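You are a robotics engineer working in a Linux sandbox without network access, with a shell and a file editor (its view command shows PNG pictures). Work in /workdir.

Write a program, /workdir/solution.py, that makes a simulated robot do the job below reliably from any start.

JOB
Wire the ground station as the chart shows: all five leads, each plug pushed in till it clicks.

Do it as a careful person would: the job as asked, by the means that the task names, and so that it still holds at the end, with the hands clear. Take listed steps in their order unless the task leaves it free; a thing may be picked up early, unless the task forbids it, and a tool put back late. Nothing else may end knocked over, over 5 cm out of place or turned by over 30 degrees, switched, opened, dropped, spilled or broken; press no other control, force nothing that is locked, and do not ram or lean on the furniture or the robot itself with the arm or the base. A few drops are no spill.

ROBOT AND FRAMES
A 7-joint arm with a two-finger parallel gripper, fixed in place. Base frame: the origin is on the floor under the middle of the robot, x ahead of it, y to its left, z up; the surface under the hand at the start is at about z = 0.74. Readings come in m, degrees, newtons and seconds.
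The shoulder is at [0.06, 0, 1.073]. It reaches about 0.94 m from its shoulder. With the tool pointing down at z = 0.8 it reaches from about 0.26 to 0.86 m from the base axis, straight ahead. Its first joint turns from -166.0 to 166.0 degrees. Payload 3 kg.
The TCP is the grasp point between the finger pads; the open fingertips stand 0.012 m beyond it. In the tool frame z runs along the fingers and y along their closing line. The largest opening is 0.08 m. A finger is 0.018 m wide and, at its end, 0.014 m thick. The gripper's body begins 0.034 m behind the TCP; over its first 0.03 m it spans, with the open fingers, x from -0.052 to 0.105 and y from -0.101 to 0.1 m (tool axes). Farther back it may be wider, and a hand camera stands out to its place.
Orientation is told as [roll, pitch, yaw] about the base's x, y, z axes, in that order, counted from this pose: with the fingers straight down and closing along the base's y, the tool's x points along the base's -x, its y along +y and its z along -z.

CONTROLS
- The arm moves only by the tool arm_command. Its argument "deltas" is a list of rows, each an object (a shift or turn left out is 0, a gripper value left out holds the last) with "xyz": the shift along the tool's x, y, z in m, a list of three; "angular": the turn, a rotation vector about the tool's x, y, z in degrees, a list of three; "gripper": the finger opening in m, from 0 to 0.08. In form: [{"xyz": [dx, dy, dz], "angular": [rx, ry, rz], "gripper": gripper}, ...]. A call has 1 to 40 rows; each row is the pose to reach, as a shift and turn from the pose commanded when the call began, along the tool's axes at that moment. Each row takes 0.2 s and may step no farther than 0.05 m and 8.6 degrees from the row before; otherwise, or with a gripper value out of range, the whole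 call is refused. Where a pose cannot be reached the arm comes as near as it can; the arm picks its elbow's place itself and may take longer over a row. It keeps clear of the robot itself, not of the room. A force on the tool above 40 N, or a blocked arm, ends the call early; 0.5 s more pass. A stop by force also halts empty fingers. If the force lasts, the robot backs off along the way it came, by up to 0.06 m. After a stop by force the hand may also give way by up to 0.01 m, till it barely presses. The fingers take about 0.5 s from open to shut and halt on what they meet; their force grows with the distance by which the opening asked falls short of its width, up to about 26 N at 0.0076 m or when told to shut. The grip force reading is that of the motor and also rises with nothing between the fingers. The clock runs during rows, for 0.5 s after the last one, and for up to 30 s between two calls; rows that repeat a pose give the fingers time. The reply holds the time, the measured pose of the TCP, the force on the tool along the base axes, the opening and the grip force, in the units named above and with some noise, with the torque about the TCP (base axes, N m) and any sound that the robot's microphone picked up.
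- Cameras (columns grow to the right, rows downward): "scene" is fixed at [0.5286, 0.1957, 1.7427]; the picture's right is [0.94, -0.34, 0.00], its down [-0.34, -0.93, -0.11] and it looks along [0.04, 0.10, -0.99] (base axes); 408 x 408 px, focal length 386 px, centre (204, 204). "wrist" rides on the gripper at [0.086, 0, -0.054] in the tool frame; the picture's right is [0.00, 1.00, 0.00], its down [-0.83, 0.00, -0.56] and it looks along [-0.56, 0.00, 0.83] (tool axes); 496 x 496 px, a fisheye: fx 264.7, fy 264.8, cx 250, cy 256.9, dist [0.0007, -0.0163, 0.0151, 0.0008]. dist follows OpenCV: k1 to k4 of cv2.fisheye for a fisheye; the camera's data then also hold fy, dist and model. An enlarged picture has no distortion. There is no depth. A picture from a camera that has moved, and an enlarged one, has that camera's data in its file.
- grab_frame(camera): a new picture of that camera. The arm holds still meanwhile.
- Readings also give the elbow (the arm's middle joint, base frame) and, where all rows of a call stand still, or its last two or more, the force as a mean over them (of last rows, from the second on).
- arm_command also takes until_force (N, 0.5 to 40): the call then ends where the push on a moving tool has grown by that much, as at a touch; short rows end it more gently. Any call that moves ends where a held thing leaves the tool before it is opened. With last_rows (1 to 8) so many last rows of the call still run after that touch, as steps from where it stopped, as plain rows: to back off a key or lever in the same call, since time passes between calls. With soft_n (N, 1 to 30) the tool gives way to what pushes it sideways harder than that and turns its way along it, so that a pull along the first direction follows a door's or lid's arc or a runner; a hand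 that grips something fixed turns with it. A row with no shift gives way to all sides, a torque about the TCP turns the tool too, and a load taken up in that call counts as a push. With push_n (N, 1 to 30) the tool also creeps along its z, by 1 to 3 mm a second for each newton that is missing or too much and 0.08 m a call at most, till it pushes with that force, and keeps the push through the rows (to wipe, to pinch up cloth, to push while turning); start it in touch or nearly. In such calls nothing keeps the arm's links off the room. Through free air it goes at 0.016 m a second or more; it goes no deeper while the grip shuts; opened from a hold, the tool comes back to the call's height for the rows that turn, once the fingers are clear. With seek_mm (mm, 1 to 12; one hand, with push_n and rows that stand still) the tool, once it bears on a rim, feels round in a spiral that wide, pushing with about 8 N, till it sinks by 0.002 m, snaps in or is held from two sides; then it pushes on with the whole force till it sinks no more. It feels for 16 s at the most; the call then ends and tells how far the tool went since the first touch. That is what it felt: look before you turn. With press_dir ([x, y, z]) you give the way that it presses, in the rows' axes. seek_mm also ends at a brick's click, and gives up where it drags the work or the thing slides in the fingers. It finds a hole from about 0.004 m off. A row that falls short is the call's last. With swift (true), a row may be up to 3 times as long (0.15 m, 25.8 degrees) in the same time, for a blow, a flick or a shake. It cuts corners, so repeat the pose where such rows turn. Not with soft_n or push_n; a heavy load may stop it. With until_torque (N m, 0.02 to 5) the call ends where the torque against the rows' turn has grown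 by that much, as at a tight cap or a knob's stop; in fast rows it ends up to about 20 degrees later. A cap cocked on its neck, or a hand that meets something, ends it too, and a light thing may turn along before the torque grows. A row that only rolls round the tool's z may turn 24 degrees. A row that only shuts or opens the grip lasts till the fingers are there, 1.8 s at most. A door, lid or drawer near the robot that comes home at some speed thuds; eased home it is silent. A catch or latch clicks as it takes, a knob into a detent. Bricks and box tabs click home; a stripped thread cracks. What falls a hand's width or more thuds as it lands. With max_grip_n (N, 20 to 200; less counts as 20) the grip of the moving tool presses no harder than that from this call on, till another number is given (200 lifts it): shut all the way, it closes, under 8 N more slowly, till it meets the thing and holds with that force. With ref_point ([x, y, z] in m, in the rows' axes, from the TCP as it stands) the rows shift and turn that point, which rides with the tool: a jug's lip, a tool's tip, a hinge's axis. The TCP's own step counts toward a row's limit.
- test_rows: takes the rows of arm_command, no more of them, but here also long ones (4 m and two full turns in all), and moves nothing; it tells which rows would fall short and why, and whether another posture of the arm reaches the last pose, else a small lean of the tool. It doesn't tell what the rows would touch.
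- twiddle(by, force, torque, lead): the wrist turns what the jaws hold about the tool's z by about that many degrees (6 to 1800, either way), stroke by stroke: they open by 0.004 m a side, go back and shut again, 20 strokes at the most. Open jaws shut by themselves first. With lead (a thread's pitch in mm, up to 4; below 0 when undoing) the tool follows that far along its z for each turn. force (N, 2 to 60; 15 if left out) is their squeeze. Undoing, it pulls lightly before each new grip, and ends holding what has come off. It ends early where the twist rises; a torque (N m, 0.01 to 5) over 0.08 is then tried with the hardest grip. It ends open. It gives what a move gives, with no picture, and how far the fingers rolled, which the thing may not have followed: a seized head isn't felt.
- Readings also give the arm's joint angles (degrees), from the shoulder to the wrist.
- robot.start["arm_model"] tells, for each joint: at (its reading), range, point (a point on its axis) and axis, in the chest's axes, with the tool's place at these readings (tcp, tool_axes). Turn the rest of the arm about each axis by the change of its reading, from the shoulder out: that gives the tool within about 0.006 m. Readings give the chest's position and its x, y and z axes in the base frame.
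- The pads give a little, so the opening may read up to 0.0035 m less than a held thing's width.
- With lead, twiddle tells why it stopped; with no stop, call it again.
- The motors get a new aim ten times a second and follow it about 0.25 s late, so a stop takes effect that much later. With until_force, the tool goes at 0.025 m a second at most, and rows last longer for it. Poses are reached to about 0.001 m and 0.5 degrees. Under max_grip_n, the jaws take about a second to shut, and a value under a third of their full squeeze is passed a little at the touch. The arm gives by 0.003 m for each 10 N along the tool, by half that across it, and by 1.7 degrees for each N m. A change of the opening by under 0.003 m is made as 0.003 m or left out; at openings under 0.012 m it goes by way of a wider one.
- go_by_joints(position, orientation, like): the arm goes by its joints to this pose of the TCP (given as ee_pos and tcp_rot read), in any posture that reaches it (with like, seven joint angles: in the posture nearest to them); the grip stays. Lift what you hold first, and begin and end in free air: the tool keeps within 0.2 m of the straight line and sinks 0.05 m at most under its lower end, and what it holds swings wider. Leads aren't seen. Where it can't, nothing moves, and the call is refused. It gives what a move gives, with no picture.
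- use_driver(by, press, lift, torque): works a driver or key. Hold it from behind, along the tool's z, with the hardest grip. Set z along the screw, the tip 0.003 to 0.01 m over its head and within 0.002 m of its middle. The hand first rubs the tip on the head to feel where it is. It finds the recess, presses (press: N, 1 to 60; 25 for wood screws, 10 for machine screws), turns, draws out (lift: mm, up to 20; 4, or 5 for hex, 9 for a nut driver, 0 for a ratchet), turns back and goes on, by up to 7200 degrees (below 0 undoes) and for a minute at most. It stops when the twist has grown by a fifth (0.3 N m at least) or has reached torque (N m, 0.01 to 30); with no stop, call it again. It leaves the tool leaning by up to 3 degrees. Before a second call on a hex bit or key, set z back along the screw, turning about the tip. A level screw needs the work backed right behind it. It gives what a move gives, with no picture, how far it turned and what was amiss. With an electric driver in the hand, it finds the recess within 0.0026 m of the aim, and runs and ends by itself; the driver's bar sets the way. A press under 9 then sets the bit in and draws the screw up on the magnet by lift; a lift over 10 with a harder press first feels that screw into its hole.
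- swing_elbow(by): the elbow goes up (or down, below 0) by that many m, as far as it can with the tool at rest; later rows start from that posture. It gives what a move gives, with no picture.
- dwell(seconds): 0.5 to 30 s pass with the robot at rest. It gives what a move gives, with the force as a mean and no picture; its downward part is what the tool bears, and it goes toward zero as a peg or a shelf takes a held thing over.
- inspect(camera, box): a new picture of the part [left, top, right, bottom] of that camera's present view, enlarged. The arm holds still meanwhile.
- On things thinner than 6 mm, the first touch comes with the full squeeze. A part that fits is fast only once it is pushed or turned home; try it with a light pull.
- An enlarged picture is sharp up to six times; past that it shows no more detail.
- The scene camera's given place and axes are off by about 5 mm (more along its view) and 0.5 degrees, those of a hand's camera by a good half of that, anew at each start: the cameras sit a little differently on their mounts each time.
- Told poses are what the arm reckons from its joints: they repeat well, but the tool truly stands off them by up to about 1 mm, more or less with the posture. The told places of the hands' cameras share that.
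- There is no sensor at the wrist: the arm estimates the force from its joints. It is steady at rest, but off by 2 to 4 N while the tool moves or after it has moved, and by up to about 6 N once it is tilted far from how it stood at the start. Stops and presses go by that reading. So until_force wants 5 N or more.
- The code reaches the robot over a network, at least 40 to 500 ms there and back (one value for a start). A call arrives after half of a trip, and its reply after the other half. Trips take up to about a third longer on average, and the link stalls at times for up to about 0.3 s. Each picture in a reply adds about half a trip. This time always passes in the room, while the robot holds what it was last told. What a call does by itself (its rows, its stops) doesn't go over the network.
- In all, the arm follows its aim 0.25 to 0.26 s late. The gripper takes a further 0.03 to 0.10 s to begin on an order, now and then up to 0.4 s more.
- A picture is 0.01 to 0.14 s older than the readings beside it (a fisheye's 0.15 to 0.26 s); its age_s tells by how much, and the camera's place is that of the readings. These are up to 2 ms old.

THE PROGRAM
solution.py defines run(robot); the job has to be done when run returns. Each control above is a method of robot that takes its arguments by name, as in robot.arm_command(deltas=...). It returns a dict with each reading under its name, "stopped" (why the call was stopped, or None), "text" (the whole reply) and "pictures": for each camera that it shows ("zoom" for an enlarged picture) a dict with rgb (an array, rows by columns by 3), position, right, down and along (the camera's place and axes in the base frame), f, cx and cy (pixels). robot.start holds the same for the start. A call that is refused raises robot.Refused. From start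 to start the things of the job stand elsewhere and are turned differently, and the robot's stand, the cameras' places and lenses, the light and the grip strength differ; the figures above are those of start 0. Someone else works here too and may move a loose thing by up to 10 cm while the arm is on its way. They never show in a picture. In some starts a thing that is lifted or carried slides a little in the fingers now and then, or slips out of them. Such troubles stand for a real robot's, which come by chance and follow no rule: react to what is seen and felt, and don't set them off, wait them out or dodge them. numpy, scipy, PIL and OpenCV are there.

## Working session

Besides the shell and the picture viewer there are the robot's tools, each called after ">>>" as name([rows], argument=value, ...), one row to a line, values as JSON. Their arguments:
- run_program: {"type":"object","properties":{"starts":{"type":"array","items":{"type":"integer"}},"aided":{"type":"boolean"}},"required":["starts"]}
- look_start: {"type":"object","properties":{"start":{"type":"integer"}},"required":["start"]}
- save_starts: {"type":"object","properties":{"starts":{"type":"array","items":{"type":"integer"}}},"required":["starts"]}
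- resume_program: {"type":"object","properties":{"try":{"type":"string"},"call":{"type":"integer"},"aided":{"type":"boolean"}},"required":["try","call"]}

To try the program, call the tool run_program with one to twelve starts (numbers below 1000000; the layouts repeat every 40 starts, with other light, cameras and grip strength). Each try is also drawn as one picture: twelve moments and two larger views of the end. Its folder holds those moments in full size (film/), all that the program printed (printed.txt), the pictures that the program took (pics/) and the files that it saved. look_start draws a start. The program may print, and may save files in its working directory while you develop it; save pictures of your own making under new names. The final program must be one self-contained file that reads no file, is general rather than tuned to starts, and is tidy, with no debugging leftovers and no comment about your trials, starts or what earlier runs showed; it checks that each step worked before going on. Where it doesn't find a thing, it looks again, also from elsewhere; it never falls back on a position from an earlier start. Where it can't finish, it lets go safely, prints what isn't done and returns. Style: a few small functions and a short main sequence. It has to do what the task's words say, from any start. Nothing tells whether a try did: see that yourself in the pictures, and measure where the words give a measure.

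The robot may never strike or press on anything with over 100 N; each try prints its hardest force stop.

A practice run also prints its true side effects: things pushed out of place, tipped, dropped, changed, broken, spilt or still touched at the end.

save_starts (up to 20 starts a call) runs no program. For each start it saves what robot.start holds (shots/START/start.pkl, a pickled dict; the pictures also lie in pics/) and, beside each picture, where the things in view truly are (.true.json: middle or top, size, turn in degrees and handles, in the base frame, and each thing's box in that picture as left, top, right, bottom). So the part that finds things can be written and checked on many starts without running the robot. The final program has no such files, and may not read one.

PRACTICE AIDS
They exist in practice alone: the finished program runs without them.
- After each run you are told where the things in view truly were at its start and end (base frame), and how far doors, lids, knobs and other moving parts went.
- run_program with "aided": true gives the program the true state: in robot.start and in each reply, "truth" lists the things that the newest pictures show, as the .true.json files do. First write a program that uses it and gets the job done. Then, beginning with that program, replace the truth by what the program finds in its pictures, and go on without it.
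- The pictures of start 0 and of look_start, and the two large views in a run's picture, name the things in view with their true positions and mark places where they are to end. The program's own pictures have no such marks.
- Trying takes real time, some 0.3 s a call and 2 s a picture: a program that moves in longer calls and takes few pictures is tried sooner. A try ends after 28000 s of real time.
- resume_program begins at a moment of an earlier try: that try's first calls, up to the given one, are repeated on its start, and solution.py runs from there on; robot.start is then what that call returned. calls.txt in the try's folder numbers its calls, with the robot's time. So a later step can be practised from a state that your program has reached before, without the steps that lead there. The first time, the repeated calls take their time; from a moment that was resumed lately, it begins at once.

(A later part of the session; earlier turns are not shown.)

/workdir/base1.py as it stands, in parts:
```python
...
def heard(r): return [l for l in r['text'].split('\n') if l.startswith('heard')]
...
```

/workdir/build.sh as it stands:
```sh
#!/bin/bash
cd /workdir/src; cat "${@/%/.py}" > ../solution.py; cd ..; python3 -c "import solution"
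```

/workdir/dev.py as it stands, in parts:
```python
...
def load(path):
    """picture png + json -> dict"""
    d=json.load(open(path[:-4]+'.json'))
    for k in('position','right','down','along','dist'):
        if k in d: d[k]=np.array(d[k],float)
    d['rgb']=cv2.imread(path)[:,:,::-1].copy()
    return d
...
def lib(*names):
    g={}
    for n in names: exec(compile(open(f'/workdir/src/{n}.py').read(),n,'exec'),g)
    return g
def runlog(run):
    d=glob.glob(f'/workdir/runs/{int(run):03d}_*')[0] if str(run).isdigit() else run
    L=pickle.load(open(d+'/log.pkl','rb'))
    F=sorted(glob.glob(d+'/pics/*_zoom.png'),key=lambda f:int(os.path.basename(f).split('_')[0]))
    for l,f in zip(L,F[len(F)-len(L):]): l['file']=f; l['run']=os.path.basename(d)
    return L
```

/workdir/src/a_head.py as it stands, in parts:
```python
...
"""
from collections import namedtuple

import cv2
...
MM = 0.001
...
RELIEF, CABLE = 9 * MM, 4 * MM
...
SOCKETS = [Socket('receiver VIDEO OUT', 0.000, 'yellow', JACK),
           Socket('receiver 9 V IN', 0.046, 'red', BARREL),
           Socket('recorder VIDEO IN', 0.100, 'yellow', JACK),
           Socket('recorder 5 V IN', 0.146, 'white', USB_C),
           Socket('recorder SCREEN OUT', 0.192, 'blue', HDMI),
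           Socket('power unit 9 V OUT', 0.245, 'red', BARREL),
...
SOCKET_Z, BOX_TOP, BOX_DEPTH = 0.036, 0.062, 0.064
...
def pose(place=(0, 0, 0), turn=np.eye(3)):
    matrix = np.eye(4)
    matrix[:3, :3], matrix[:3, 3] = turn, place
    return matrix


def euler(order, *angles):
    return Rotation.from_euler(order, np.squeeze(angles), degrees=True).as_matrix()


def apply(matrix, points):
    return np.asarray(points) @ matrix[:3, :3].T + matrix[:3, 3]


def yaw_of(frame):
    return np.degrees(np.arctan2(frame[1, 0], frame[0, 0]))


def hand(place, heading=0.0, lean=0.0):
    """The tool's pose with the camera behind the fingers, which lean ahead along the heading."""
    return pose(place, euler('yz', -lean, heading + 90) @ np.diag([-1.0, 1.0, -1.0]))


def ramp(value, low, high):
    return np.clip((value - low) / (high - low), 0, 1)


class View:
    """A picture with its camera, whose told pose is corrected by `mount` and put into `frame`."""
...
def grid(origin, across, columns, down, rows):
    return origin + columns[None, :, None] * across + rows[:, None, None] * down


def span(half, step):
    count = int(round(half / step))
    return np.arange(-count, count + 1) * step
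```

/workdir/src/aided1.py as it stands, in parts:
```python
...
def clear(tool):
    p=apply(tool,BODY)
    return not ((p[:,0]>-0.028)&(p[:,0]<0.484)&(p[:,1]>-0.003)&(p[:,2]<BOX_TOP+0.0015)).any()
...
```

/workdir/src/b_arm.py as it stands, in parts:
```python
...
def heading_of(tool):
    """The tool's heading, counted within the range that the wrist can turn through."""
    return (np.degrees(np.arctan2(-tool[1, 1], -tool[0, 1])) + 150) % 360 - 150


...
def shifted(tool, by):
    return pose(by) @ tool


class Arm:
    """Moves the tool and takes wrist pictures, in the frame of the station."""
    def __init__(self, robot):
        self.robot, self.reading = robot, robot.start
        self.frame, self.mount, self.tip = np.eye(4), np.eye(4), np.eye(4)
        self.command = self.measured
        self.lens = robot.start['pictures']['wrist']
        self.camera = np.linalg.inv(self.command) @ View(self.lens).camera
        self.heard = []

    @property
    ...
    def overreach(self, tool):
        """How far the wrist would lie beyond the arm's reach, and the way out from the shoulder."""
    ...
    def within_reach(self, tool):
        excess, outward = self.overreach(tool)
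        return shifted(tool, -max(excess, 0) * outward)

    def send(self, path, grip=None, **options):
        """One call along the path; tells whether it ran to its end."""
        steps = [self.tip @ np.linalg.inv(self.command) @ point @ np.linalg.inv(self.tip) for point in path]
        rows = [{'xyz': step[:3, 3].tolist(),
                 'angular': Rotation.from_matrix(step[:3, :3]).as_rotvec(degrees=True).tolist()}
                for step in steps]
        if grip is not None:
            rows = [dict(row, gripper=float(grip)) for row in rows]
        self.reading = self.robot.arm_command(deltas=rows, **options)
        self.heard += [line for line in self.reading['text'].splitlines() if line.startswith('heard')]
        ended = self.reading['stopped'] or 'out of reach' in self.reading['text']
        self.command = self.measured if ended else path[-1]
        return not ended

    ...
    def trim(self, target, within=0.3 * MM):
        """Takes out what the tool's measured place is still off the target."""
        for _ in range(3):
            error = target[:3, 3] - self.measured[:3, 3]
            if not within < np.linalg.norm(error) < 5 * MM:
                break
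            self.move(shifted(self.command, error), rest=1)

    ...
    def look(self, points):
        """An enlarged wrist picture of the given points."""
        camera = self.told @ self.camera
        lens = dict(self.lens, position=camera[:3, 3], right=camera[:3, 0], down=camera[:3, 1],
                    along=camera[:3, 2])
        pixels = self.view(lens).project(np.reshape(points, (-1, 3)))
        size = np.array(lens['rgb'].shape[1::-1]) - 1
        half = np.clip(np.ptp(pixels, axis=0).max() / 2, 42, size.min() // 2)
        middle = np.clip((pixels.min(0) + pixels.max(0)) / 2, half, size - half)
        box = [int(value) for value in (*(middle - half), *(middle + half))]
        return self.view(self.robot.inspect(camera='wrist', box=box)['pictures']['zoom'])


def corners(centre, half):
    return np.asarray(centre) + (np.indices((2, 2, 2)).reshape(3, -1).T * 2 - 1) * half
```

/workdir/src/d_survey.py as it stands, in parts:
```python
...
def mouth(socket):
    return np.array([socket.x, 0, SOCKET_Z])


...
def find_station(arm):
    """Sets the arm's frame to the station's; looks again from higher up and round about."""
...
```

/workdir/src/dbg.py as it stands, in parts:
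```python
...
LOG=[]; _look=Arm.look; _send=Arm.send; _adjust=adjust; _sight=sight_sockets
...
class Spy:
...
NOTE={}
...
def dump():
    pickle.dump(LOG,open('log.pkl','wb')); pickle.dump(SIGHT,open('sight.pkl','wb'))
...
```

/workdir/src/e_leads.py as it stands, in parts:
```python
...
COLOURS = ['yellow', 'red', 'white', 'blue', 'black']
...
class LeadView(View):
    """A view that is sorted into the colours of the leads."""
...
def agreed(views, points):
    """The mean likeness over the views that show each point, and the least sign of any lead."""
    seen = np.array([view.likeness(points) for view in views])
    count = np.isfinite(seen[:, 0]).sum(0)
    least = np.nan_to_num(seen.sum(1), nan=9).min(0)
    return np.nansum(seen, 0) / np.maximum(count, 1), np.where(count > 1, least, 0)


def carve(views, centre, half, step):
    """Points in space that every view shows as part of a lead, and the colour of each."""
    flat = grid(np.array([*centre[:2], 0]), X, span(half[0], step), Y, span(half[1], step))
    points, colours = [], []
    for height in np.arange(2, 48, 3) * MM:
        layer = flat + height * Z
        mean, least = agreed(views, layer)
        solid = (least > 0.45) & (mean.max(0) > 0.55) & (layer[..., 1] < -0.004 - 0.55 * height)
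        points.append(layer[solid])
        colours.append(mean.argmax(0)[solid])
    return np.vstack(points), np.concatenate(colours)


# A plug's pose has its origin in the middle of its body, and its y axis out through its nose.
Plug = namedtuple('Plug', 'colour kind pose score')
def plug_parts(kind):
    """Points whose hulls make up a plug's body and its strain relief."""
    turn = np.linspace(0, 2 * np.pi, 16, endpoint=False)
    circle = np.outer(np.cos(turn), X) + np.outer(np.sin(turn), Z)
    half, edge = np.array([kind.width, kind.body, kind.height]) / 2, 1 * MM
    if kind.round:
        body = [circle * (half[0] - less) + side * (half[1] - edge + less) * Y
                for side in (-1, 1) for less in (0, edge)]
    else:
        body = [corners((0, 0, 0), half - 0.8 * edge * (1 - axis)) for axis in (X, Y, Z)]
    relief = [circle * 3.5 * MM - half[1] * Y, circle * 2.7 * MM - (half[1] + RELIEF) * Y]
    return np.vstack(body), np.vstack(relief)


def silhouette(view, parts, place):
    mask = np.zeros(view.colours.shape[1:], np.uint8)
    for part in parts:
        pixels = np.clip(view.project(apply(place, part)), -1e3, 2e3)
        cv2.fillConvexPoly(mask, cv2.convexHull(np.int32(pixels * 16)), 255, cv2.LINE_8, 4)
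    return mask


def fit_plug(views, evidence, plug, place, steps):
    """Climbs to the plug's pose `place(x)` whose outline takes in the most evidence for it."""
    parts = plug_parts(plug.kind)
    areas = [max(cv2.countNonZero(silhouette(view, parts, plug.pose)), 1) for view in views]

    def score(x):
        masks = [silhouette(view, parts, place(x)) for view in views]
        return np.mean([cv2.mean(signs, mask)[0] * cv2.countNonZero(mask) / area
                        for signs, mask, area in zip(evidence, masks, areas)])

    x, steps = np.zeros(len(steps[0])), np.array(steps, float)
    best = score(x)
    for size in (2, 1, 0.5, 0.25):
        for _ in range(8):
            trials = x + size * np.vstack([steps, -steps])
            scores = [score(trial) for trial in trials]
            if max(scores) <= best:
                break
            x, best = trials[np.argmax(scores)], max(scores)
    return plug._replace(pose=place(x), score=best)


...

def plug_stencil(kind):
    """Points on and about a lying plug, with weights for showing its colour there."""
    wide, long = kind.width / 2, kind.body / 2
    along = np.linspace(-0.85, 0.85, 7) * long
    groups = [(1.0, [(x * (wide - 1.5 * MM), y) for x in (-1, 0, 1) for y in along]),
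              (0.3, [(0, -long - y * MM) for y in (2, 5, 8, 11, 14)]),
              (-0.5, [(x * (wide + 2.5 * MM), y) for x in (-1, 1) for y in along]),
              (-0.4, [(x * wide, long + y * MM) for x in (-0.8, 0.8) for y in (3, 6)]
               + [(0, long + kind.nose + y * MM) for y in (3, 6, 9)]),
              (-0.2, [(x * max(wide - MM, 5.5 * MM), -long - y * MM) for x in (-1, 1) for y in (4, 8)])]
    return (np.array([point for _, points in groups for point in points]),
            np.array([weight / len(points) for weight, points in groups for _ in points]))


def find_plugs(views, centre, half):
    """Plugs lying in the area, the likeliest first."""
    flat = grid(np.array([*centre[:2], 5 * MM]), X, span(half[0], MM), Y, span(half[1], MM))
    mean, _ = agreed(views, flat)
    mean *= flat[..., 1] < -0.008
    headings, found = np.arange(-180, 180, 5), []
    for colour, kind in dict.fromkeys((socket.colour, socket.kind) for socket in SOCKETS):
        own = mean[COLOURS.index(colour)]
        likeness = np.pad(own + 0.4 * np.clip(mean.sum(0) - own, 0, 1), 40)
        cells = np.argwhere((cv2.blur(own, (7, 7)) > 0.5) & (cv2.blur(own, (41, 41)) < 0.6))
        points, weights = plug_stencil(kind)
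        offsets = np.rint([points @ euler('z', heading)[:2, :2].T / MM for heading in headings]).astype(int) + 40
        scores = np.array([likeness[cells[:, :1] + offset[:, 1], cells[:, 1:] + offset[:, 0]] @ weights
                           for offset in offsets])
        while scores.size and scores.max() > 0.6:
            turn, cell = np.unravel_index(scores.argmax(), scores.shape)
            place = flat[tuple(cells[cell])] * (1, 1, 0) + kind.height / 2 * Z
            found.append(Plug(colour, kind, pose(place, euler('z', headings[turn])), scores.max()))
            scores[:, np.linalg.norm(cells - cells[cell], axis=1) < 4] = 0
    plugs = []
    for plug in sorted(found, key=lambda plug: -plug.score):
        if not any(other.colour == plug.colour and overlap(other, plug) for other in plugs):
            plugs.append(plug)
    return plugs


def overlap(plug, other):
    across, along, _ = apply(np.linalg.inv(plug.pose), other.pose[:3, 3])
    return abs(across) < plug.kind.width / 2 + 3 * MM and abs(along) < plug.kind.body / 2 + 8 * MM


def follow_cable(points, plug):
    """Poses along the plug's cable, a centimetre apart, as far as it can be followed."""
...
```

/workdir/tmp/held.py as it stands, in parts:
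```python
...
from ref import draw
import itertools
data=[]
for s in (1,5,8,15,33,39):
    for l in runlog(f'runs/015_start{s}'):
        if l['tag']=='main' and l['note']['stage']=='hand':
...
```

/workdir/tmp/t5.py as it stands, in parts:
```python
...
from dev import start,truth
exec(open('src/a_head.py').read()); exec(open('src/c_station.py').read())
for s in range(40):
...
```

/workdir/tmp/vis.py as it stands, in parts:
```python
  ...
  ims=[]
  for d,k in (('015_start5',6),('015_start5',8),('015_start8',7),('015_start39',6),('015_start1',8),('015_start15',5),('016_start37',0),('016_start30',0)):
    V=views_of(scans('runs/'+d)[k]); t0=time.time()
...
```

```bash
cd /workdir && python3 - <<'E'
import re
p='src/e_leads.py'; s=open(p).read()
old=s[s.index("def carve("):s.index("# A plug's pose has its origin")]
new='''def carve(views, flat):
    """Points over a level grid that every view shows as part of a lead, and the colour of each."""
    points, colours = [], []
    for height in np.arange(2, 48, 3) * MM:
        layer = flat + height * Z
        mean, least = agreed(views, layer)
        solid = (least > 0.45) & (mean.max(0) > 0.55) & (layer[..., 1] < -0.004 - 0.55 * height)
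        floor = cv2.morphologyEx(np.uint8(mean[-1] > 0.4), cv2.MORPH_OPEN, np.ones((11, 11), np.uint8))
        solid &= cv2.dilate(floor, np.ones((3, 3), np.uint8)) == 0
        points.append(layer[solid])
        colours.append(ndimage.uniform_filter(mean * solid, (1, 3, 3)).argmax(0)[solid])
    return np.vstack(points), np.array(COLOURS)[np.concatenate(colours)]


'''
s=s.replace(old,new)
s=s.replace("half, edge = np.array([kind.width, kind.body, kind.height]) / 2, 1 * MM","half, edge = np.array([kind.width, kind.body, kind.height]) / 2, 1.4 * MM")
s=s.replace("half - 0.8 * edge * (1 - axis)","half - 0.6 * edge * (1 - axis)")
old=s[s.index("def fit_plug("):s.index("def plug_stencil")]
new='''def taken_in(evidence, mask):
    return cv2.mean(evidence, mask)[0] * cv2.countNonZero(mask)


def showing(views, plug):
    return [view for view in views if np.isfinite(view.likeness(plug.pose[None, None, :3, 3])).all()]


def climb(score, steps):
    """Climbs from zero to a peak of the score, by ever smaller steps."""
    x = np.zeros(steps.shape[1])
    best = score(x)
    for size in (2, 1, 0.5, 0.25):
        for _ in range(8):
            trials = x + size * np.vstack([steps, -steps])
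            scores = [score(trial) for trial in trials]
            if max(scores) <= best:
                break
            x, best = trials[np.argmax(scores)], max(scores)
    return x


def refine_plug(views, plug):
    """Fits a loose plug's place, height and heading to the views that show it."""
    views, parts = showing(views, plug), plug_parts(plug.kind)
    evidence = []
    for view in views:
        own = view.colours[COLOURS.index(plug.colour)]
        table = np.clip(1 - 0.7 * view.colours.sum(0) - 0.3 * own, 0, 1)
        evidence.append((own - table) / max(cv2.countNonZero(silhouette(view, parts, plug.pose)), 1))

    def place(x):
        return plug.pose @ pose(x[:3] * MM, euler('z', x[3]))

    def score(x):
        trial = place(x)
        return sum(taken_in(signs, silhouette(view, parts, trial)) for view, signs in zip(views, evidence))

    sight = np.mean([view.eye for view in views], 0) - plug.pose[:3, 3]
    sight = sight @ plug.pose[:3, :3] / sight[2]
    return plug._replace(pose=place(climb(score, np.array([(1, 0, 0, 0), (0, 1, 0, 0), (*sight, 0), (0, 0, 0, 3)]))))


def best_outline(views, plug, moves):
    """Of the given moves of a plug, the one that lays its body's outline on its colour's edges."""
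    views, body = showing(views, plug), plug_parts(plug.kind)[:1]
    edges = []
    for view in views:
        own = view.colours[COLOURS.index(plug.colour)]
        blur = MM * view.picture['f'] / np.linalg.norm(plug.pose[:3, 3] - view.eye)
        edges.append(own - cv2.GaussianBlur(own, (0, 0), blur))
    return max(moves, key=lambda move: sum(taken_in(signs, silhouette(view, body, plug.pose @ move))
                                           for view, signs in zip(views, edges)))


def seated(socket):
    return Plug(socket.colour, socket.kind, pose(mouth(socket) - socket.kind.body / 2 * Y), 1)


def stands_out(views, points, colours, socket):
    """How far the plug at a socket stands out from home; infinite if there is none."""
    behind = abs(points - mouth(socket) + 0.033 * Y) < (0.004, 0.009, 0.006)
    if np.sum(behind.all(1) & (colours == socket.colour)) < 25:
        return np.inf
    moves = [pose(-out * Y) for out in np.arange(-MM, socket.kind.nose, 0.25 * MM)]
    return -best_outline(views, seated(socket), moves)[1, 3]


'''
s=s.replace(old,new)
old=s[s.index("def find_plugs("):s.index("def overlap")]
new='''def find_plugs(views, flat, sockets):
    """Plugs for the given sockets that lie at a level grid of millimetres, the likeliest first."""
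    mean = agreed(views, flat)[0] * (flat[..., 1] < -0.008)
    headings, found = np.arange(-180, 180, 5), []
    for colour, kind in dict.fromkeys((socket.colour, socket.kind) for socket in sockets):
        own = mean[COLOURS.index(colour)]
        likeness = np.pad(own + 0.4 * np.clip(mean.sum(0) - own, 0, 1), 40)
        cells = np.argwhere((cv2.blur(own, (7, 7)) > 0.5) & (cv2.blur(own, (41, 41)) < 0.6))
        points, weights = plug_stencil(kind)
        offsets = np.rint([points @ euler('z', heading)[:2, :2].T / MM for heading in headings]).astype(int) + 40
        scores = np.array([likeness[cells[:, :1] + offset[:, 1], cells[:, 1:] + offset[:, 0]] @ weights
                           for offset in offsets])
        while scores.size and scores.max() > 0.6:
            turn, cell = np.unravel_index(scores.argmax(), scores.shape)
            found.append(Plug(colour, kind, pose(flat[tuple(cells[cell])], euler('z', headings[turn])), scores.max()))
            scores[:, np.linalg.norm(cells - cells[cell], axis=1) < 4] = 0
    plugs = []
    for plug in sorted(found, key=lambda plug: -plug.score):
        wanted = sum(fits(plug, socket) for socket in sockets) > sum(fits(plug, other) for other in plugs)
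        if wanted and not any(other.colour == plug.colour and overlap(other, plug) for other in plugs):
            plugs.append(plug)
    return [refine_plug(views, plug) for plug in plugs]


def fits(plug, other):
    return (plug.colour, plug.kind) == (other.colour, other.kind)


'''
s=s.replace(old,new)
s+='''

# The leads as points with colours, the loose plugs, and how far out each socket's plug stands.
Scene = namedtuple('Scene', 'points colours plugs outs')


def scan(arm, shift):
    """Looks over the table in a zigzag, which `shift` moves back and aside."""
    stops = [(-0.01 + 0.105 * count, *((-0.12, -5) if count % 2 else (-0.06, -15))) for count in range(6)]
    views = []
    for x, y, lean in stops if arm.command[0, 3] < 0.25 else stops[::-1]:
        arm.move(arm.within_reach(hand((x + shift / 2, y - shift, 0.18), 0, lean)), rest=1, step=0.045, grip=0.06)
        middle = 1.2 * x - 0.05
        views.append(LeadView(arm.look([(middle - 0.16, -0.12, 0), (middle + 0.16, -0.12, 0),
                                        (middle, -0.28 - shift, 0), (middle, 0.02, 0)])))
    return views


def make_out(views):
    """What the views show of the leads."""
    field = grid(np.array([0.3, -0.15, 0]), X, span(0.38, MM), Y, span(0.15, MM))
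    points, colours = carve(views, field[::2, ::2])
    outs = {socket: stands_out(views, points, colours, socket) for socket in SOCKETS}
    empty = [socket for socket in SOCKETS if outs[socket] == np.inf]
    return Scene(points, colours, find_plugs(views, field + 5 * MM * Z, empty), outs)
'''
open(p,'w').write(s)

p='src/b_arm.py'; s=open(p).read()
s=s.replace("""        self.reading = self.robot.arm_command(deltas=rows, **options)
        self.heard += [line for line in self.reading['text'].splitlines() if line.startswith('heard')]
""","""        self.reading = self.listen(self.robot.arm_command(deltas=rows, **options))
""")
s=s.replace("""    def send(self""","""    def listen(self, reply):
        \"\"\"Notes the sounds of plugs: a snap as one goes home, a pop as one comes out.\"\"\"
        for line in reply['text'].splitlines():
            if line.startswith('heard'):
                self.heard += re.findall('snap|pop', line)
        return reply

    def send(self""")
s=s.replace("return self.view(self.robot.inspect(camera='wrist', box=box)['pictures']['zoom'])","return self.view(self.listen(self.robot.inspect(camera='wrist', box=box))['pictures']['zoom'])")
open(p,'w').write(s)
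p='src/a_head.py'; s=open(p).read()
s=s.replace("from collections import namedtuple\n","import itertools\nimport re\nfrom collections import namedtuple\n")
open(p,'w').write(s)
E
cat > src/f_plan.py <<'E'


# ---------------------------------------------------------------- choosing a grasp

# The fingers come down at `entry` and go on to `tool`; they take the plug itself or its cable.
Grasp = namedtuple('Grasp', 'cost plug tool entry opening by_cable')
FINGER_HALF, FINGER_THICK, FINGERTIP = 9 * MM, 14 * MM, 12 * MM
RIM = np.array([corner for along in np.linspace(-1, 1, 25)
                for corner in ((along, 1, 0), (along, -1, 0), (1, along, 0), (-1, along, 0))])
PALM = MM * np.vstack([RIM * (21, 102, 0) + (0, 0, -34), RIM * (12, 17, 0) + (-41, 0, -46),
                       RIM * (17, 14, 0) + (92, 0, -51)])
# Ways in: how far from the grasp the fingers come down, and how high their tips slide from there.
SLIDES = ([(side * far * Y, 5 * MM) for side in (-1, 1) for far in (0.014, 0.026)]
          + [(far * euler('z', angle) @ Y, 13 * MM) for angle in range(0, 360, 45) for far in (0.016, 0.03)])


def walls(scene):
    """What the hand must keep off: the left, right, front and top of each fixed thing."""
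    plugs = [(socket.x - socket.kind.width / 2 - 2 * MM, socket.x + socket.kind.width / 2 + 2 * MM,
              -socket.kind.body - RELIEF - 3 * MM, SOCKET_Z + socket.kind.height / 2 + MM)
             for socket in SOCKETS if scene.outs[socket] < np.inf]
    return np.array([(-0.028, 0.484, -3 * MM, BOX_TOP + 1.5 * MM), (-0.1, 0.6, 0.049, 1)] + plugs)


def has_room(arm, fixed, tool, opening):
    """Whether the arm reaches that pose with its hand clear of the fixed things."""
    fingers = [RIM * (FINGER_HALF, opening / 2 + FINGER_THICK + flare, 0) + (FINGERTIP - 3.5 * flare) * Z
               for flare in (0, 5 * MM, 11 * MM)]
    x, y, z = apply(tool, np.vstack([PALM, *fingers])).T[..., None]
    left, right, front, top = fixed.T
    return (-125 < heading_of(tool) < 195 and arm.overreach(tool)[0] < 0
            and not np.any((x > left) & (x < right) & (y > front) & (z < top)))


def low_hand(place, heading, lean):
    """The hand with the lowest corner of its fingertips half a millimetre over the place."""
    tilt = np.radians(lean)
    return hand(place + (FINGERTIP * np.cos(tilt) + FINGER_HALF * np.sin(tilt) + 0.5 * MM) * Z, heading, lean)


def lean_of(tool):
    return np.degrees(np.arcsin(-tool[2, 0]))


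def crowding(points, place, heading, opening, margin=1.5 * MM):
    """For each point, how surely it lies under or between fingers that come down at the place."""
    across, along, _ = ((points - place) @ euler('z', heading)).T
    inside = np.minimum(FINGER_HALF - abs(along), opening / 2 + FINGER_THICK - abs(across))
    return ramp(inside, -margin, margin)


def way_in(points, place, heading, opening):
    """The cost and the start of the best way in: straight down, or pushing aside what hangs over."""
    there = crowding(points, place, heading, opening) * (points[:, 2] > place[2] + MM)
    ways = [(0.4 * there.sum(), np.zeros(3))]
    for offset, height in SLIDES if ways[0][0] > 1.5 else []:
        offset = euler('z', heading) @ offset + max(height - place[2], 0) * Z
        low = points[:, 2] < place[2] + offset[2] + MM
        blocked = there[low].sum() + crowding(points[~low], place + offset, heading, opening).sum()
        ways.append((1 + 50 * np.linalg.norm(offset) + 0.4 * blocked, offset))
    return sorted(ways, key=lambda way: way[0])


def strangers(scene, plug, strip, half_width):
    """The points round about a strip of the plug's lead, less those of the strip itself."""
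    across, along, height = apply(np.linalg.inv(strip), scene.points).T
    own = (abs(across) < half_width + 3 * MM) & (scene.colours == plug.colour)
    nose = apply(np.linalg.inv(plug.pose), scene.points) - (0, plug.kind.body / 2 + 3 * MM, 0)
    metal = (abs(nose) < (plug.kind.nose_width / 2 + 3 * MM, plug.kind.nose, 8 * MM)).all(1)
    return scene.points[(np.hypot(across, along) < 0.07) & ~own & ~metal]


def grasps(arm, scene, plug, socket):
    """Ways to take the plug, and ways to pinch its cable so as to draw it clear."""
    fixed, width = walls(scene), plug.kind.width
    spots = []
    points = strangers(scene, plug, plug.pose, width / 2)
    for along, rise, skew in itertools.product((-3, 0, -7), (0, 4.3), (0, -10, 10, -20, 20, -32, 32)):
        place = apply(plug.pose, (0, along * MM, -plug.kind.height / 2))
        place[2] = max(place[2] - 2.5 * MM, rise * MM)
        cost = abs(along + 2) / 4 + (skew / 16) ** 2 + 0.7 * rise + 20 * max(0.9 - plug.score, 0)
        spots.append((cost, points, place, yaw_of(plug.pose), skew, width, False))
    for count, spot in enumerate(follow_cable(scene.points[scene.colours == plug.colour], plug)[1:11]):
        points, place = strangers(scene, plug, spot, CABLE / 2), spot[:3, 3] * (1, 1, 0)
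        place[2] = max(spot[2, 3] - 7 * MM, -0.3 * MM)
        spots += [(6 + 0.4 * count + abs(skew) / 20, points, place, yaw_of(spot), skew, CABLE + 3 * MM, True)
                  for skew in (0, -20, 20, -40, 40)]
    for cost, points, place, heading, skew, width, by_cable in spots:
        slant = np.radians(abs(skew))
        opening = width / np.cos(slant) + 2 * FINGER_HALF * np.tan(slant) + 6 * MM
        for lean in (0, 3, 6, 10, 13):
            tool = low_hand(place, heading + skew, lean)
            at_socket = hand(mouth(socket) + (0, -0.008, 0.007), 0, lean)
            if has_room(arm, fixed, tool, opening) and (by_cable or arm.overreach(at_socket)[0] < 0):
                ways = way_in(points, place, heading + skew, opening)
                extra, offset = next(way for way in ways if has_room(arm, fixed, shifted(tool, way[1]), opening))
                yield Grasp(cost + extra + (lean / 8) ** 2, plug, tool, shifted(tool, offset), opening, by_cable)
                break


def pairings(scene):
    """Each loose plug with its socket, such that a lead with like ends does not cross itself."""
    for socket in SOCKETS:
        sockets = [other for other in SOCKETS if fits(socket, other) and scene.outs[other] == np.inf]
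        plugs = [plug for plug in scene.plugs if fits(plug, socket)]
        if plugs and socket in sockets:
            rightward = sum(plug.pose[:3, 0] for plug in plugs) + 0.5 * X
            plugs.sort(key=lambda plug: apply(plug.pose, -0.07 * Y) @ rightward)
            yield plugs[min(sockets.index(socket), len(plugs) - 1)], socket


def drawback(scene, plug, socket):
    """How much harder this plug, if it goes in next, makes the rest of the job."""
    other = next(other for other in SOCKETS if other.colour == socket.colour and other != socket)
    part = np.linspace(0, 1, 60)
    arch = np.c_[socket.x + (other.x - socket.x) * part ** 2 * (3 - 2 * part), -0.03 - 0.57 * part * (1 - part)]
    covered = sum(ramp(np.linalg.norm(arch - loose.pose[:2, 3], axis=1).min(), 0.035, 0.015)
                  for loose in scene.plugs if loose.colour != plug.colour)
    if scene.outs[other] < np.inf:
        return 2 * covered - 1
    return 2 * covered + 15 * (other == SOCKETS[0]) + 5 * (other == SOCKETS[-1])


def choose(arm, scene, tried):
    """The best grasp and its socket; grasps like those already tried count as worse."""
    options = []
    for plug, socket in pairings(scene):
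        cost = drawback(scene, plug, socket)
        for grasp in grasps(arm, scene, plug, socket):
            again = sum(2 * ramp(np.linalg.norm((old.tool - grasp.tool)[:3, 3]), 0.012, 0.003)
                        + 2 * (old.by_cable == grasp.by_cable and overlap(old.plug, plug))
                        for old in tried if old.plug.colour == plug.colour)
            options.append((cost + grasp.cost + again, grasp, socket))
    return min(options, key=lambda option: option[0], default=(0, None, None))[1:]


def parking(arm, scene, plug, tool, trailing):
    """A pose for the tool that brings the plug to a place where it is easy to take.

    A plug that trails on its cable follows only a pull along that cable.
    """
    fixed, grip = walls(scene), np.linalg.inv(plug.pose) @ tool
    points = strangers(scene, plug, plug.pose, plug.kind.width / 2)
    points = np.vstack([points, scene.points[np.linalg.norm((scene.points - plug.pose[:3, 3])[:, :2], axis=1) > 0.07]])
    heading = yaw_of(plug.pose)
    heading -= np.clip(heading - np.clip(heading, -15, 15), -60, 60) * (1 - trailing)
    opening, options = plug.kind.width + 0.012, []
    for x, y in itertools.product(np.arange(0.01, 0.54, 0.01), np.arange(-0.19, -0.065, 0.01)):
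        place = np.array([x, y, plug.kind.height / 2])
        move = place - plug.pose[:3, 3]
        far = np.linalg.norm(move[:2])
        if 0.015 < far < 0.16:
            target = pose(place, euler('z', heading)) @ grip
            if has_room(arm, fixed, target, opening) and has_room(arm, fixed, low_hand(place * (1, 1, 0), heading, 0), opening):
                crowd = crowding(points, place, heading, opening, 0.012).sum()
                options.append((0.2 * crowd + 30 * far + 200 * trailing * (far - move @ -tool[:3, 0] * -1), target))
    return min(options, key=lambda option: option[0], default=(0, shifted(tool, -0.04 * Y)))[1]
E
```

```text
(no output)
```

```bash
cd /workdir && python3 - <<'E'
p='src/f_plan.py'; s=open(p).read()
old=s[s.index("def strangers("):s.index("def grasps(")]
new='''def strangers(scene, plug, strip, half_width, within=0.07):
    """The points round about a strip of the plug's lead, less those of the strip itself."""
    across, along, _ = apply(np.linalg.inv(strip), scene.points).T
    own = (abs(across) < half_width + 3 * MM) & (scene.colours == plug.colour)
    nose = apply(np.linalg.inv(plug.pose), scene.points) - (0, plug.kind.body / 2 + 3 * MM, 0)
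    metal = (abs(nose) < (plug.kind.nose_width / 2 + 3 * MM, plug.kind.nose, 8 * MM)).all(1)
    return scene.points[(np.hypot(across, along) < within) & ~own & ~metal]


'''
s=s.replace(old,new)
s=s[:s.index("def parking(")]+'''def parking(arm, scene, plug, tool):
    """A pose for the tool that brings the plug to a place where it is easy to take.

    The farther back the cable is held, the more the plug follows only a pull along it.
    """
    fixed, grip = walls(scene), np.linalg.inv(plug.pose) @ tool
    points = strangers(scene, plug, plug.pose, 0.012, 0.2)
    back = (tool - plug.pose)[:3, 3] * (1, 1, 0)
    trailing = ramp(np.linalg.norm(back), 0.025, 0.08)
    heading = yaw_of(plug.pose)
    heading -= np.clip(heading - np.clip(heading, -15, 15), -70, 70) * (1 - trailing)
    opening, options = plug.kind.width + 0.012, []
    for x, y in itertools.product(np.arange(0.01, 0.54, 0.01), np.arange(-0.19, -0.065, 0.01)):
        move = np.array([x, y, 0]) - plug.pose[:3, 3] * (1, 1, 0)
        far = np.linalg.norm(move)
        if 0.015 < far < 0.18:
            target = pose((x, y, plug.kind.height / 2), euler('z', heading)) @ grip
            if all(has_room(arm, fixed, each, opening) for each in (target, low_hand((x, y, 0), heading, 0))):
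                sideways = far - move @ back / max(np.linalg.norm(back), MM)
                crowd = crowding(points, (x, y, 0), heading, opening, 0.012).sum()
                options.append((0.2 * crowd + 30 * far + 200 * trailing * sideways, target))
    return min(options, key=lambda option: option[0], default=(0, shifted(tool, -0.04 * Y)))[1]
'''
open(p,'w').write(s)
E
cat > src/g_act.py <<'E'


# ---------------------------------------------------------------- handling the plugs

CARRY_Z = 0.066
# Where to feel for a socket's mouth, in millimetres across and up from the first guess.
PROBES = [(0, 0), (0, 1.5), (0, -1.5), (1.3, 0), (-1.3, 0), (0, 3), (0, -3)]


def at_height(tool, height):
    return shifted(tool, (height - tool[2, 3]) * Z)


def let_go(arm, width):
    """Opens the fingers and takes the hand up."""
    arm.move(arm.command, rest=1, grip=min(width + 0.012, 0.08))
    arm.move(at_height(arm.command, 0.09), step=0.015)


def take(arm, grasp):
    """Shuts the fingers on the plug or its cable; tells whether they hold something that wide."""
    above = at_height(grasp.entry, max(grasp.entry[2, 3] + 0.018, 0.056))
    if not arm.move(at_height(grasp.entry, 0.1), above, rest=1, step=0.04, grip=grasp.opening):
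        return False
    arm.trim(above, 0.5 * MM)
    lag = arm.command[:3, 3] - above[:3, 3]
    for target in (shifted(grasp.entry, lag), shifted(grasp.tool, lag)):
        for _ in range(2):
            if arm.move(target, step=0.003, until_force=9):
                break
    if np.linalg.norm((arm.measured - grasp.tool)[:3, 3]) > 5.5 * MM:
        return False
    arm.move(arm.command, grip=0)
    width = CABLE if grasp.by_cable else grasp.plug.kind.width
    return -2.5 * MM < arm.gap - width < 0.5 * MM


def lying_in_hand(arm, plug):
    """The plug as the shut fingers have lined it up."""
    tool = arm.measured
    turn = euler('z', heading_of(tool))
    along = (plug.pose - tool)[:3, 3] @ turn[:, 1]
    height = plug.pose[2, 3] if plug.pose[2, 3] > plug.kind.height / 2 + 2.5 * MM else plug.kind.height / 2
    return plug._replace(pose=at_height(pose(tool[:3, 3] + along * turn[:, 1], turn), height))


def check_hold(arm, plug):
    """Looks at the held plug; gives its pose, or None if it is not there alone and fairly level."""
    view = LeadView(arm.look(apply(plug.pose, corners((0, 0, 0), (0.02, 0.028, 0.008)))))

    def tried(heights, pitches):
        return [pose(height * MM * Z, euler('x', pitch)) for height in heights for pitch in pitches]

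    rough = best_outline([view], plug, tried(range(-6, 10), range(-24, 25, 4)))
    rough = rough @ best_outline([view], plug._replace(pose=plug.pose @ rough),
                                 tried(span(1, 0.25), span(3, 1)))
    outline = silhouette(view, plug_parts(plug.kind)[:1], plug.pose @ rough)
    shares = {colour: cv2.mean(layer, outline)[0] for colour, layer in zip(COLOURS, view.colours)}
    own = shares.pop(plug.colour)
    shares.pop('black', None)
    height, pitch = rough[2, 3], np.degrees(np.arcsin(rough[2, 1]))
    report(own=own, other=max(shares.values()), height=height / MM, pitch=pitch)
    if own < 0.3 or max(shares.values()) > 0.25 or abs(pitch) > 16:
        return None
    return plug.pose @ rough if abs(height) > 2 * MM or abs(pitch) > 7 else plug.pose


def push_in(arm, socket, home):
    """Feels for the socket and pushes the plug in; `home` is the tool's pose with the plug in."""
    nose = socket.kind.nose
    for across, up in PROBES:
        aim = shifted(home, np.array([across, 0, up]) * MM)
        before = shifted(aim, -(nose + 3 * MM) * Y)
        if not (arm.move(shifted(arm.command, (before - arm.command)[1, 3] * Y), before, step=0.01, rest=1)
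                and arm.gap > socket.kind.width - 3 * MM):
            return False
        arm.trim(before)
        arm.heard.clear()
        arm.move(shifted(arm.command, (nose + 0.5 * MM) * Y), step=0.8 * MM, until_force=8)
        depth = (arm.measured - home)[1, 3]
        report(depth=depth / MM)
        if depth > -nose / 2 - 2 * MM and not arm.heard:
            arm.move(shifted(arm.command, (home[1, 3] + 6 * MM - arm.command[1, 3]) * Y), step=MM, until_force=22)
            report(pushed=(arm.measured - home)[1, 3] / MM)
        if arm.heard[-1:] == ['snap']:
            arm.move(shifted(arm.command, (arm.measured - arm.command)[1, 3] * Y))
            return True
    arm.move(shifted(arm.command, -(nose + 0.01) * Y), step=0.01)
    return False


def lay_down(arm, target, width):
    """Sets what is held down at the tool's pose `target`."""
    arm.move(at_height(arm.command, CARRY_Z), at_height(target, CARRY_Z), shifted(target, 0.015 * Z), step=0.015)
    arm.move(shifted(target, MM * Z), step=0.003, until_force=9)
    let_go(arm, width)


def draw_clear(arm, scene, grasp):
    """Draws a plug by its cable to a place with more room."""
    target = parking(arm, scene, grasp.plug, arm.command)
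    low = low_hand(target[:3, 3] * (1, 1, 0), heading_of(target), lean_of(target))
    arm.move(shifted(arm.command, 0.006 * Z), shifted(low, 0.006 * Z), shifted(low, 0.003 * Z), step=0.008, rest=2)
    let_go(arm, CABLE)


def plug_in(arm, scene, grasp, socket):
    """Takes a loose plug to its socket; tells whether it clicked home."""
    if not take(arm, grasp):
        let_go(arm, grasp.opening - 0.012)
        return False
    if grasp.by_cable:
        draw_clear(arm, scene, grasp)
        return False
    start, plug = arm.measured, lying_in_hand(arm, grasp.plug)
    held, lean = np.linalg.inv(start) @ plug.pose, lean_of(start)
    showing_place = arm.within_reach(hand((socket.x, -0.1, CARRY_Z), 0, lean - 10))
    if arm.move(at_height(arm.command, CARRY_Z), showing_place, step=0.02, rest=1):
        seen = check_hold(arm, plug._replace(pose=arm.measured @ held))
        if seen is not None:
            home = seated(socket).pose @ np.linalg.inv(seen) @ arm.measured
            if (arm.move(shifted(home, (0, -socket.kind.nose - 0.02, 0.017)), step=0.015)
                    and arm.move(shifted(home, -(socket.kind.nose + 3 * MM) * Y), step=0.015)
                    and push_in(arm, socket, home)):
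                let_go(arm, socket.kind.width)
                return True
    if arm.gap > 2 * MM:
        lay_down(arm, parking(arm, scene, plug, start), socket.kind.width)
    else:
        let_go(arm, socket.kind.width)
    return False


def push_again(arm, scene, socket):
    """Takes a plug that hangs in its socket unclicked and pushes it in anew."""
    lean = next((lean for lean in (0, 3, 6, 10) if arm.overreach(hand(mouth(socket), 0, lean))[0] < 0), 13)
    home = hand(seated(socket).pose[:3, 3] + (0, -3 * MM, 4 * MM), 0, lean)
    plug = seated(socket)._replace(pose=shifted(seated(socket).pose, -scene.outs[socket] * Y))
    tool = shifted(home, -scene.outs[socket] * Y)
    if not take(arm, Grasp(0, plug, tool, tool, socket.kind.width + 0.012, False)):
        let_go(arm, socket.kind.width)
        return False
    if push_in(arm, socket, home):
        let_go(arm, socket.kind.width)
        return True
    lay_down(arm, low_hand((socket.x, -0.11, 0), 0, lean), socket.kind.width)
    return False


def still_home(scene, clicked, pops):
    """Of the sockets whose plugs have clicked, those that have kept them."""
    kept = sorted(clicked, key=scene.outs.get)[:max(len(clicked) - pops, 0)]
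    return {socket for socket in kept if scene.outs[socket] < 3 * MM}


def wire(arm):
    """Plugs in one end after another, looking the table over each time; gives the sockets done."""
    clicked, tried, blind = set(), [], 0
    for turn in range(45):
        scene = make_out(scan(arm, (0, 0.012, -0.012)[turn % 3] + 0.03 * blind))
        clicked = still_home(scene, clicked, arm.pops)
        arm.pops = 0
        if len(clicked) == len(SOCKETS) or blind == 3 or turn == 44:
            break
        hanging = [socket for socket in SOCKETS if scene.outs[socket] < np.inf and socket not in clicked]
        grasp, socket = (None, hanging[0]) if hanging else choose(arm, scene, tried)
        blind = blind + 1 if socket is None else 0
        if socket is None:
            continue
        if plug_in(arm, scene, grasp, socket) if grasp else push_again(arm, scene, socket):
            clicked.add(socket)
        elif grasp:
            tried.append(grasp)
    return clicked


def run(robot):
    arm = Arm(robot)
    if not find_station(arm):
        print('Not done: the ground station was not found, and no lead is plugged in.')
        return
    clicked = wire(arm)
    for socket in SOCKETS:
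        if socket not in clicked:
            print(f'Not done: the {socket.colour} lead is not plugged into {socket.name}.')
    print(f'{len(clicked)} of {len(SOCKETS)} plugs have clicked home.')
E
python3 - <<'E'
p='/workdir/src/b_arm.py'; s=open(p).read()
s=s.replace("        self.heard = []\n","        self.heard, self.pops = [], 0\n")
s=s.replace("""                self.heard += re.findall('snap|pop', line)
""","""                self.heard += re.findall('snap|pop', line)
                self.pops += line.count('pop')
""")
open(p,'w').write(s)
E
cat > src/dbg2.py <<'E'

# ---- development only
ROUND=[]; SCENES=[]
def report(**k): ROUND.append(' '.join('%s %.2f'%(a[:3],b) if abs(b)<1.2 else '%s %.1f'%(a[:3],b) for a,b in k.items()))
def _wrap(name,after):
    f=globals()[name]
    def g(*a,**k):
        r=f(*a,**k); after(r,*a); return r
    globals()[name]=g
def _scene(r,views):
    NOTE['round']=NOTE.get('round',-1)+1; SCENES.append(dict(points=r.points.astype(np.float32),colours=r.colours,plugs=[(p.colour,tuple(p.kind),p.pose,p.score) for p in r.plugs],outs=list(r.outs.values()),n=LOG[-1]['n']))
_wrap('make_out',_scene)
def _choose(r,arm,scene,tried):
    g,s=r
    if g is None: print('   nothing to take; plugs',[(p.colour,(p.pose[:3,3]*1e3).round(),round(p.score,2)) for p in scene.plugs]); return
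    p=g.plug; d=apply(np.linalg.inv(p.pose),g.tool[:3,3])*1e3; e=(g.entry-g.tool)[:3,3]*1e3
    SCENES[-1]['grasp']=(g.tool,g.entry,g.opening)
    ROUND.append('%d %s (%d,%d,%.0f) h%d s%.2f c%.1f%s'%(SOCKETS.index(s),p.colour[:3],*p.pose[:3,3]*1e3,yaw_of(p.pose),p.score,g.cost,' CABLE' if g.by_cable else '')+' a%d'%round(d[1])+(' m%d'%round(heading_of(g.tool)-yaw_of(p.pose)) if abs(heading_of(g.tool)-yaw_of(p.pose))>1 else '')+(' l%d'%round(lean_of(g.tool)) if lean_of(g.tool)>1 else '')+(' z%.0f'%(g.tool[2,3]*1e3) if g.tool[2,3]>0.015 else '')+(' e(%d,%d,%d)'%tuple(e) if e.any() else ''))
_wrap('choose',_choose)
_wrap('take',lambda r,arm,g: ROUND.append('| dz %.1f gap %.1f%s |'%((arm.measured-g.tool)[2,3]*1e3,(arm.gap-(CABLE if g.by_cable else g.plug.kind.width))*1e3,'' if r else ' MISS')))
_wrap('parking',lambda r,arm,sc,p,t: ROUND.append('park (%d,%d)'%tuple(apply(r@np.linalg.inv(t),p.pose[:3,3])[:2]*1e3)))
def _done(r,arm,*a):
    LINES.append(('r%d n%d '%(NOTE['round'],SCENES[-1]['n'])+' '.join(ROUND)+(' OK' if r else ' --')+(' POP' if arm.pops else ''),r and not arm.pops and sum(x.startswith('dep') for x in ROUND)==1)); ROUND.clear()
    if VERBOSE or not LINES[-1][1]: print(LINES[-1][0])
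LINES=[]
_wrap('plug_in',_done); _wrap('push_again',lambda r,arm,sc,s:(ROUND.insert(0,'AGAIN %d out %.1f'%(SOCKETS.index(s),sc.outs[s]*1e3)),_done(r,arm)))
_run=run
def run(robot):
    robot=Spy(robot); t0=time.time()
    try: _run(robot)
    finally:
        dump(); pickle.dump(SCENES,open('scenes.pkl','wb')); open('lines.txt','w').write('\n'.join(l for l,_ in LINES))
        print('rounds',len(LINES),'cal %d %.2f'%(NOTE['cal'][0],NOTE['cal'][1]*1e3),'outs',np.round(np.array(SCENES[-1]['outs'])*1e3,1).tolist() if SCENES else '','real',round(time.time()-t0))
E
echo "VERBOSE=True" > src/verbose.py; echo "VERBOSE=False" > src/quiet.py
./build.sh a_head b_arm c_station d_survey e_leads f_plan g_act dbg dbg2 verbose
cat > tmp/t7.py <<'E'
from dev import *
import sys,time
g=lib('a_head','b_arm','e_leads','f_plan'); globals().update({k:v for k,v in g.items() if k not in('project',)})
def scans(d):
    L=runlog(d); n=5 if '016' in d else 4
    sc=[l for l in L if l['tag']=='scan']
    return [sc[i:i+n] for i in range(0,len(sc),n)]
for d,k in (('015_start5',6),('015_start5',8),('015_start8',7),('015_start15',5),('016_start37',0),('016_start30',0)):
    ls=scans('runs/'+d)[k]; V=[LeadView(View(load(l['file']),l['frame'],l['mount'])) for l in ls]
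    arm=Arm.__new__(Arm); arm.frame=ls[0]['frame']
    t0=time.time(); sc=make_out(V); t1=time.time()
    print(d,k,[round(o*1e3,1) for o in sc.outs.values()],'%.1fs'%(t1-t0))
    for p,s in pairings(sc):
        G=sorted(grasps(arm,sc,p,s),key=lambda g:g.cost); q=G[0]
        print('  ',SOCKETS.index(s),p.colour,(p.pose[:3,3]*1e3).round(),'%d s%.2f c%.1f d%.1f'%(yaw_of(p.pose),p.score,q.cost,drawback(sc,p,s)),q.by_cable,'z%.0f l%d m%d'%(q.tool[2,3]*1e3,lean_of(q.tool),heading_of(q.tool)-yaw_of(p.pose)),((q.entry-q.tool)[:3,3]*1e3).round())
    t2=time.time(); parking(arm,sc,p,q.tool); print('   %.1fs %.1fs'%(t2-t1,time.time()-t2))
E
./py tmp/t7.py
```

```text
Traceback (most recent call last):
  File "/workdir/tmp/t7.py", line 11, in <module>
    t0=time.time(); sc=make_out(V); t1=time.time()
                       ~~~~~~~~^^^
  File "e_leads", line 258, in make_out
  File "e_leads", line 163, in stands_out
NameError: name 'mouth' is not defined
```

```bash
cd /workdir && sed -i "s/lib('a_head','b_arm','e_leads','f_plan')/lib('a_head','b_arm','c_station','d_survey','e_leads','f_plan')/" tmp/t7.py && ./py tmp/t7.py
```

```text
015_start5 6 [0.8, 1.0, inf, -0.5, inf, inf, 0.0, inf, -0.2, 0.0] 1.2s
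   2 yellow [ 78. -93.   4.] -48 s1.24 c0.2 d-1.0 False z12 l0 m0 [0. 0. 0.]
   4 blue [ 285. -141.    7.] 59 s1.14 c0.2 d-1.0 False z12 l0 m0 [0. 0. 0.]
   5 red [149. -93.   5.] -43 s1.14 c1.6 d0.3 False z12 l0 m-10 [0. 0. 0.]
   7 black [502. -41.   6.] -8 s1.16 c2.3 d-1.0 False z12 l0 m0 [16. -2. 13.]
   0.6s 0.1s
015_start5 8 [0.5, 0.5, inf, -0.2, inf, inf, 0.2, 0.8, 0.2, 0.0] 1.1s
   2 yellow [ 78. -94.   4.] -48 s1.25 c0.2 d-1.0 False z12 l0 m0 [0. 0. 0.]
   4 blue [191. -24.   7.] 28 s1.02 c5.5 d-1.0 False z14 l13 m-19 [0. 0. 0.]
   5 red [149. -93.   5.] -40 s1.16 c1.5 d0.3 False z12 l0 m0 [0. 0. 0.]
   0.3s 0.2s
015_start8 7 [0.2, 0.5, inf, -0.8, -1.0, inf, inf, inf, inf, -1.0] 1.4s
   2 yellow [ 63. -52.   5.] -17 s1.19 c3.2 d-1.0 False z13 l6 m10 [ 10. -13.  13.]
   5 red [165. -86.   5.] -35 s0.95 c2.8 d0.8 False z12 l0 m0 [13. -9. 13.]
   6 white [279. -22.   5.] -25 s1.14 c4.4 d1.0 False z14 l9 m20 [0. 0. 0.]
   7 black [517. -41.   7.] -15 s1.18 c3.0 d-1.0 False z12 l0 m9 [ -3. -26.   5.]
   8 blue [386. -40.   6.] -37 s1.04 c5.7 d-0.9 False z13 l6 m32 [0. 0. 0.]
   0.7s 0.2s
015_start15 5 [0.5, inf, inf, inf, inf, inf, inf, inf, inf, 0.2] 1.7s
   1 red [ 86. -62.   5.] -3 s1.14 c5.6 d2.2 False z17 l0 m0 [ 2. 26.  1.]
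   2 yellow [ 71. -64.   5.] -25 s1.16 c5.6 d1.0 False z17 l0 m0 [-11. -24.   1.]
   3 white [175. -25.   4.] -19 s1.10 c3.4 d2.2 False z14 l10 m20 [0. 0. 0.]
   4 blue [320. -81.   7.] -5 s1.02 c6.0 d1.7 True z12 l0 m0 [0. 0. 0.]
   5 red [134. -64.   5.] -3 s1.28 c0.9 d2.2 False z12 l0 m0 [0. 0. 0.]
   6 white [264. -88.   6.] -45 s1.13 c0.4 d2.2 False z13 l3 m0 [0. 0. 0.]
   7 black [ 604. -161.    1.] -81 s1.26 c0.2 d2.5 False z12 l0 m0 [0. 0. 0.]
   8 blue [346. -86.   5.] -1 s1.01 c6.0 d1.7 False z17 l0 m10 [  4. -26.   1.]
   1.1s 0.2s
016_start37 0 [inf, inf, inf, inf, inf, inf, inf, inf, inf, inf] 2.3s
   0 yellow [  -9. -105.    5.] -17 s1.29 c0.2 d1.5 False z12 l0 m0 [0. 0. 0.]
   1 red [ 114. -104.    4.] 24 s1.28 c0.2 d3.2 False z12 l0 m0 [0. 0. 0.]
   2 yellow [  37. -118.    5.] -16 s1.29 c0.2 d16.5 False z12 l0 m0 [0. 0. 0.]
   3 white [214. -99.   5.] -25 s1.27 c0.2 d4.0 False z12 l0 m0 [0. 0. 0.]
   4 blue [278. -55.   5.] -8 s1.08 c0.6 d4.3 False z12 l0 m9 [0. 0. 0.]
   5 red [ 164. -100.    4.] 24 s1.25 c0.2 d3.2 False z12 l0 m0 [0. 0. 0.]
   6 white [ 257. -121.    5.] -22 s0.89 c12.0 d4.0 False z17 l0 m0 [10. 24.  1.]
   7 black [ 329. -128.    4.] -5 s1.07 c6.8 d7.0 False z17 l0 m0 [ 2. 26.  1.]
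   8 blue [326. -62.   5.] -9 s1.07 c1.0 d4.3 False z12 l0 m0 [0. 0. 0.]
   9 black [ 376. -132.    5.] -3 s1.26 c0.2 d2.0 False z12 l0 m0 [0. 0. 0.]
   1.6s 0.2s
016_start30 0 [inf, inf, inf, inf, inf, inf, inf, inf, inf, inf] 2.3s
   0 yellow [  79. -151.    7.] 3 s1.24 c0.2 d1.5 False z12 l0 m0 [0. 0. 0.]
   1 red [117. -81.   6.] 21 s1.26 c0.2 d5.4 False z12 l0 m0 [0. 0. 0.]
   2 yellow [ 127. -148.    6.] 3 s1.23 c3.3 d16.5 False z17 l0 m0 [0. 0. 0.]
   3 white [208. -63.   6.] -15 s1.20 c0.2 d2.2 False z12 l0 m0 [0. 0. 0.]
   4 blue [ 336. -125.    7.] 32 s1.16 c0.7 d2.1 False z12 l0 m0 [0. 0. 0.]
   5 red [160. -63.   6.] 20 s1.23 c0.2 d5.4 False z12 l0 m0 [0. 0. 0.]
   6 white [252. -75.   5.] -16 s1.25 c0.2 d2.2 False z12 l0 m0 [0. 0. 0.]
   7 black [ 416. -133.    5.] 0 s1.22 c5.8 d7.4 False z17 l0 m0 [-0. 26.  1.]
   8 blue [375. -97.   6.] 35 s1.16 c0.2 d2.1 False z12 l0 m0 [0. 0. 0.]
   9 black [ 479. -136.    5.] -9 s1.14 c0.2 d2.4 False z12 l0 m0 [0. 0. 0.]
   1.3s 0.1s
```

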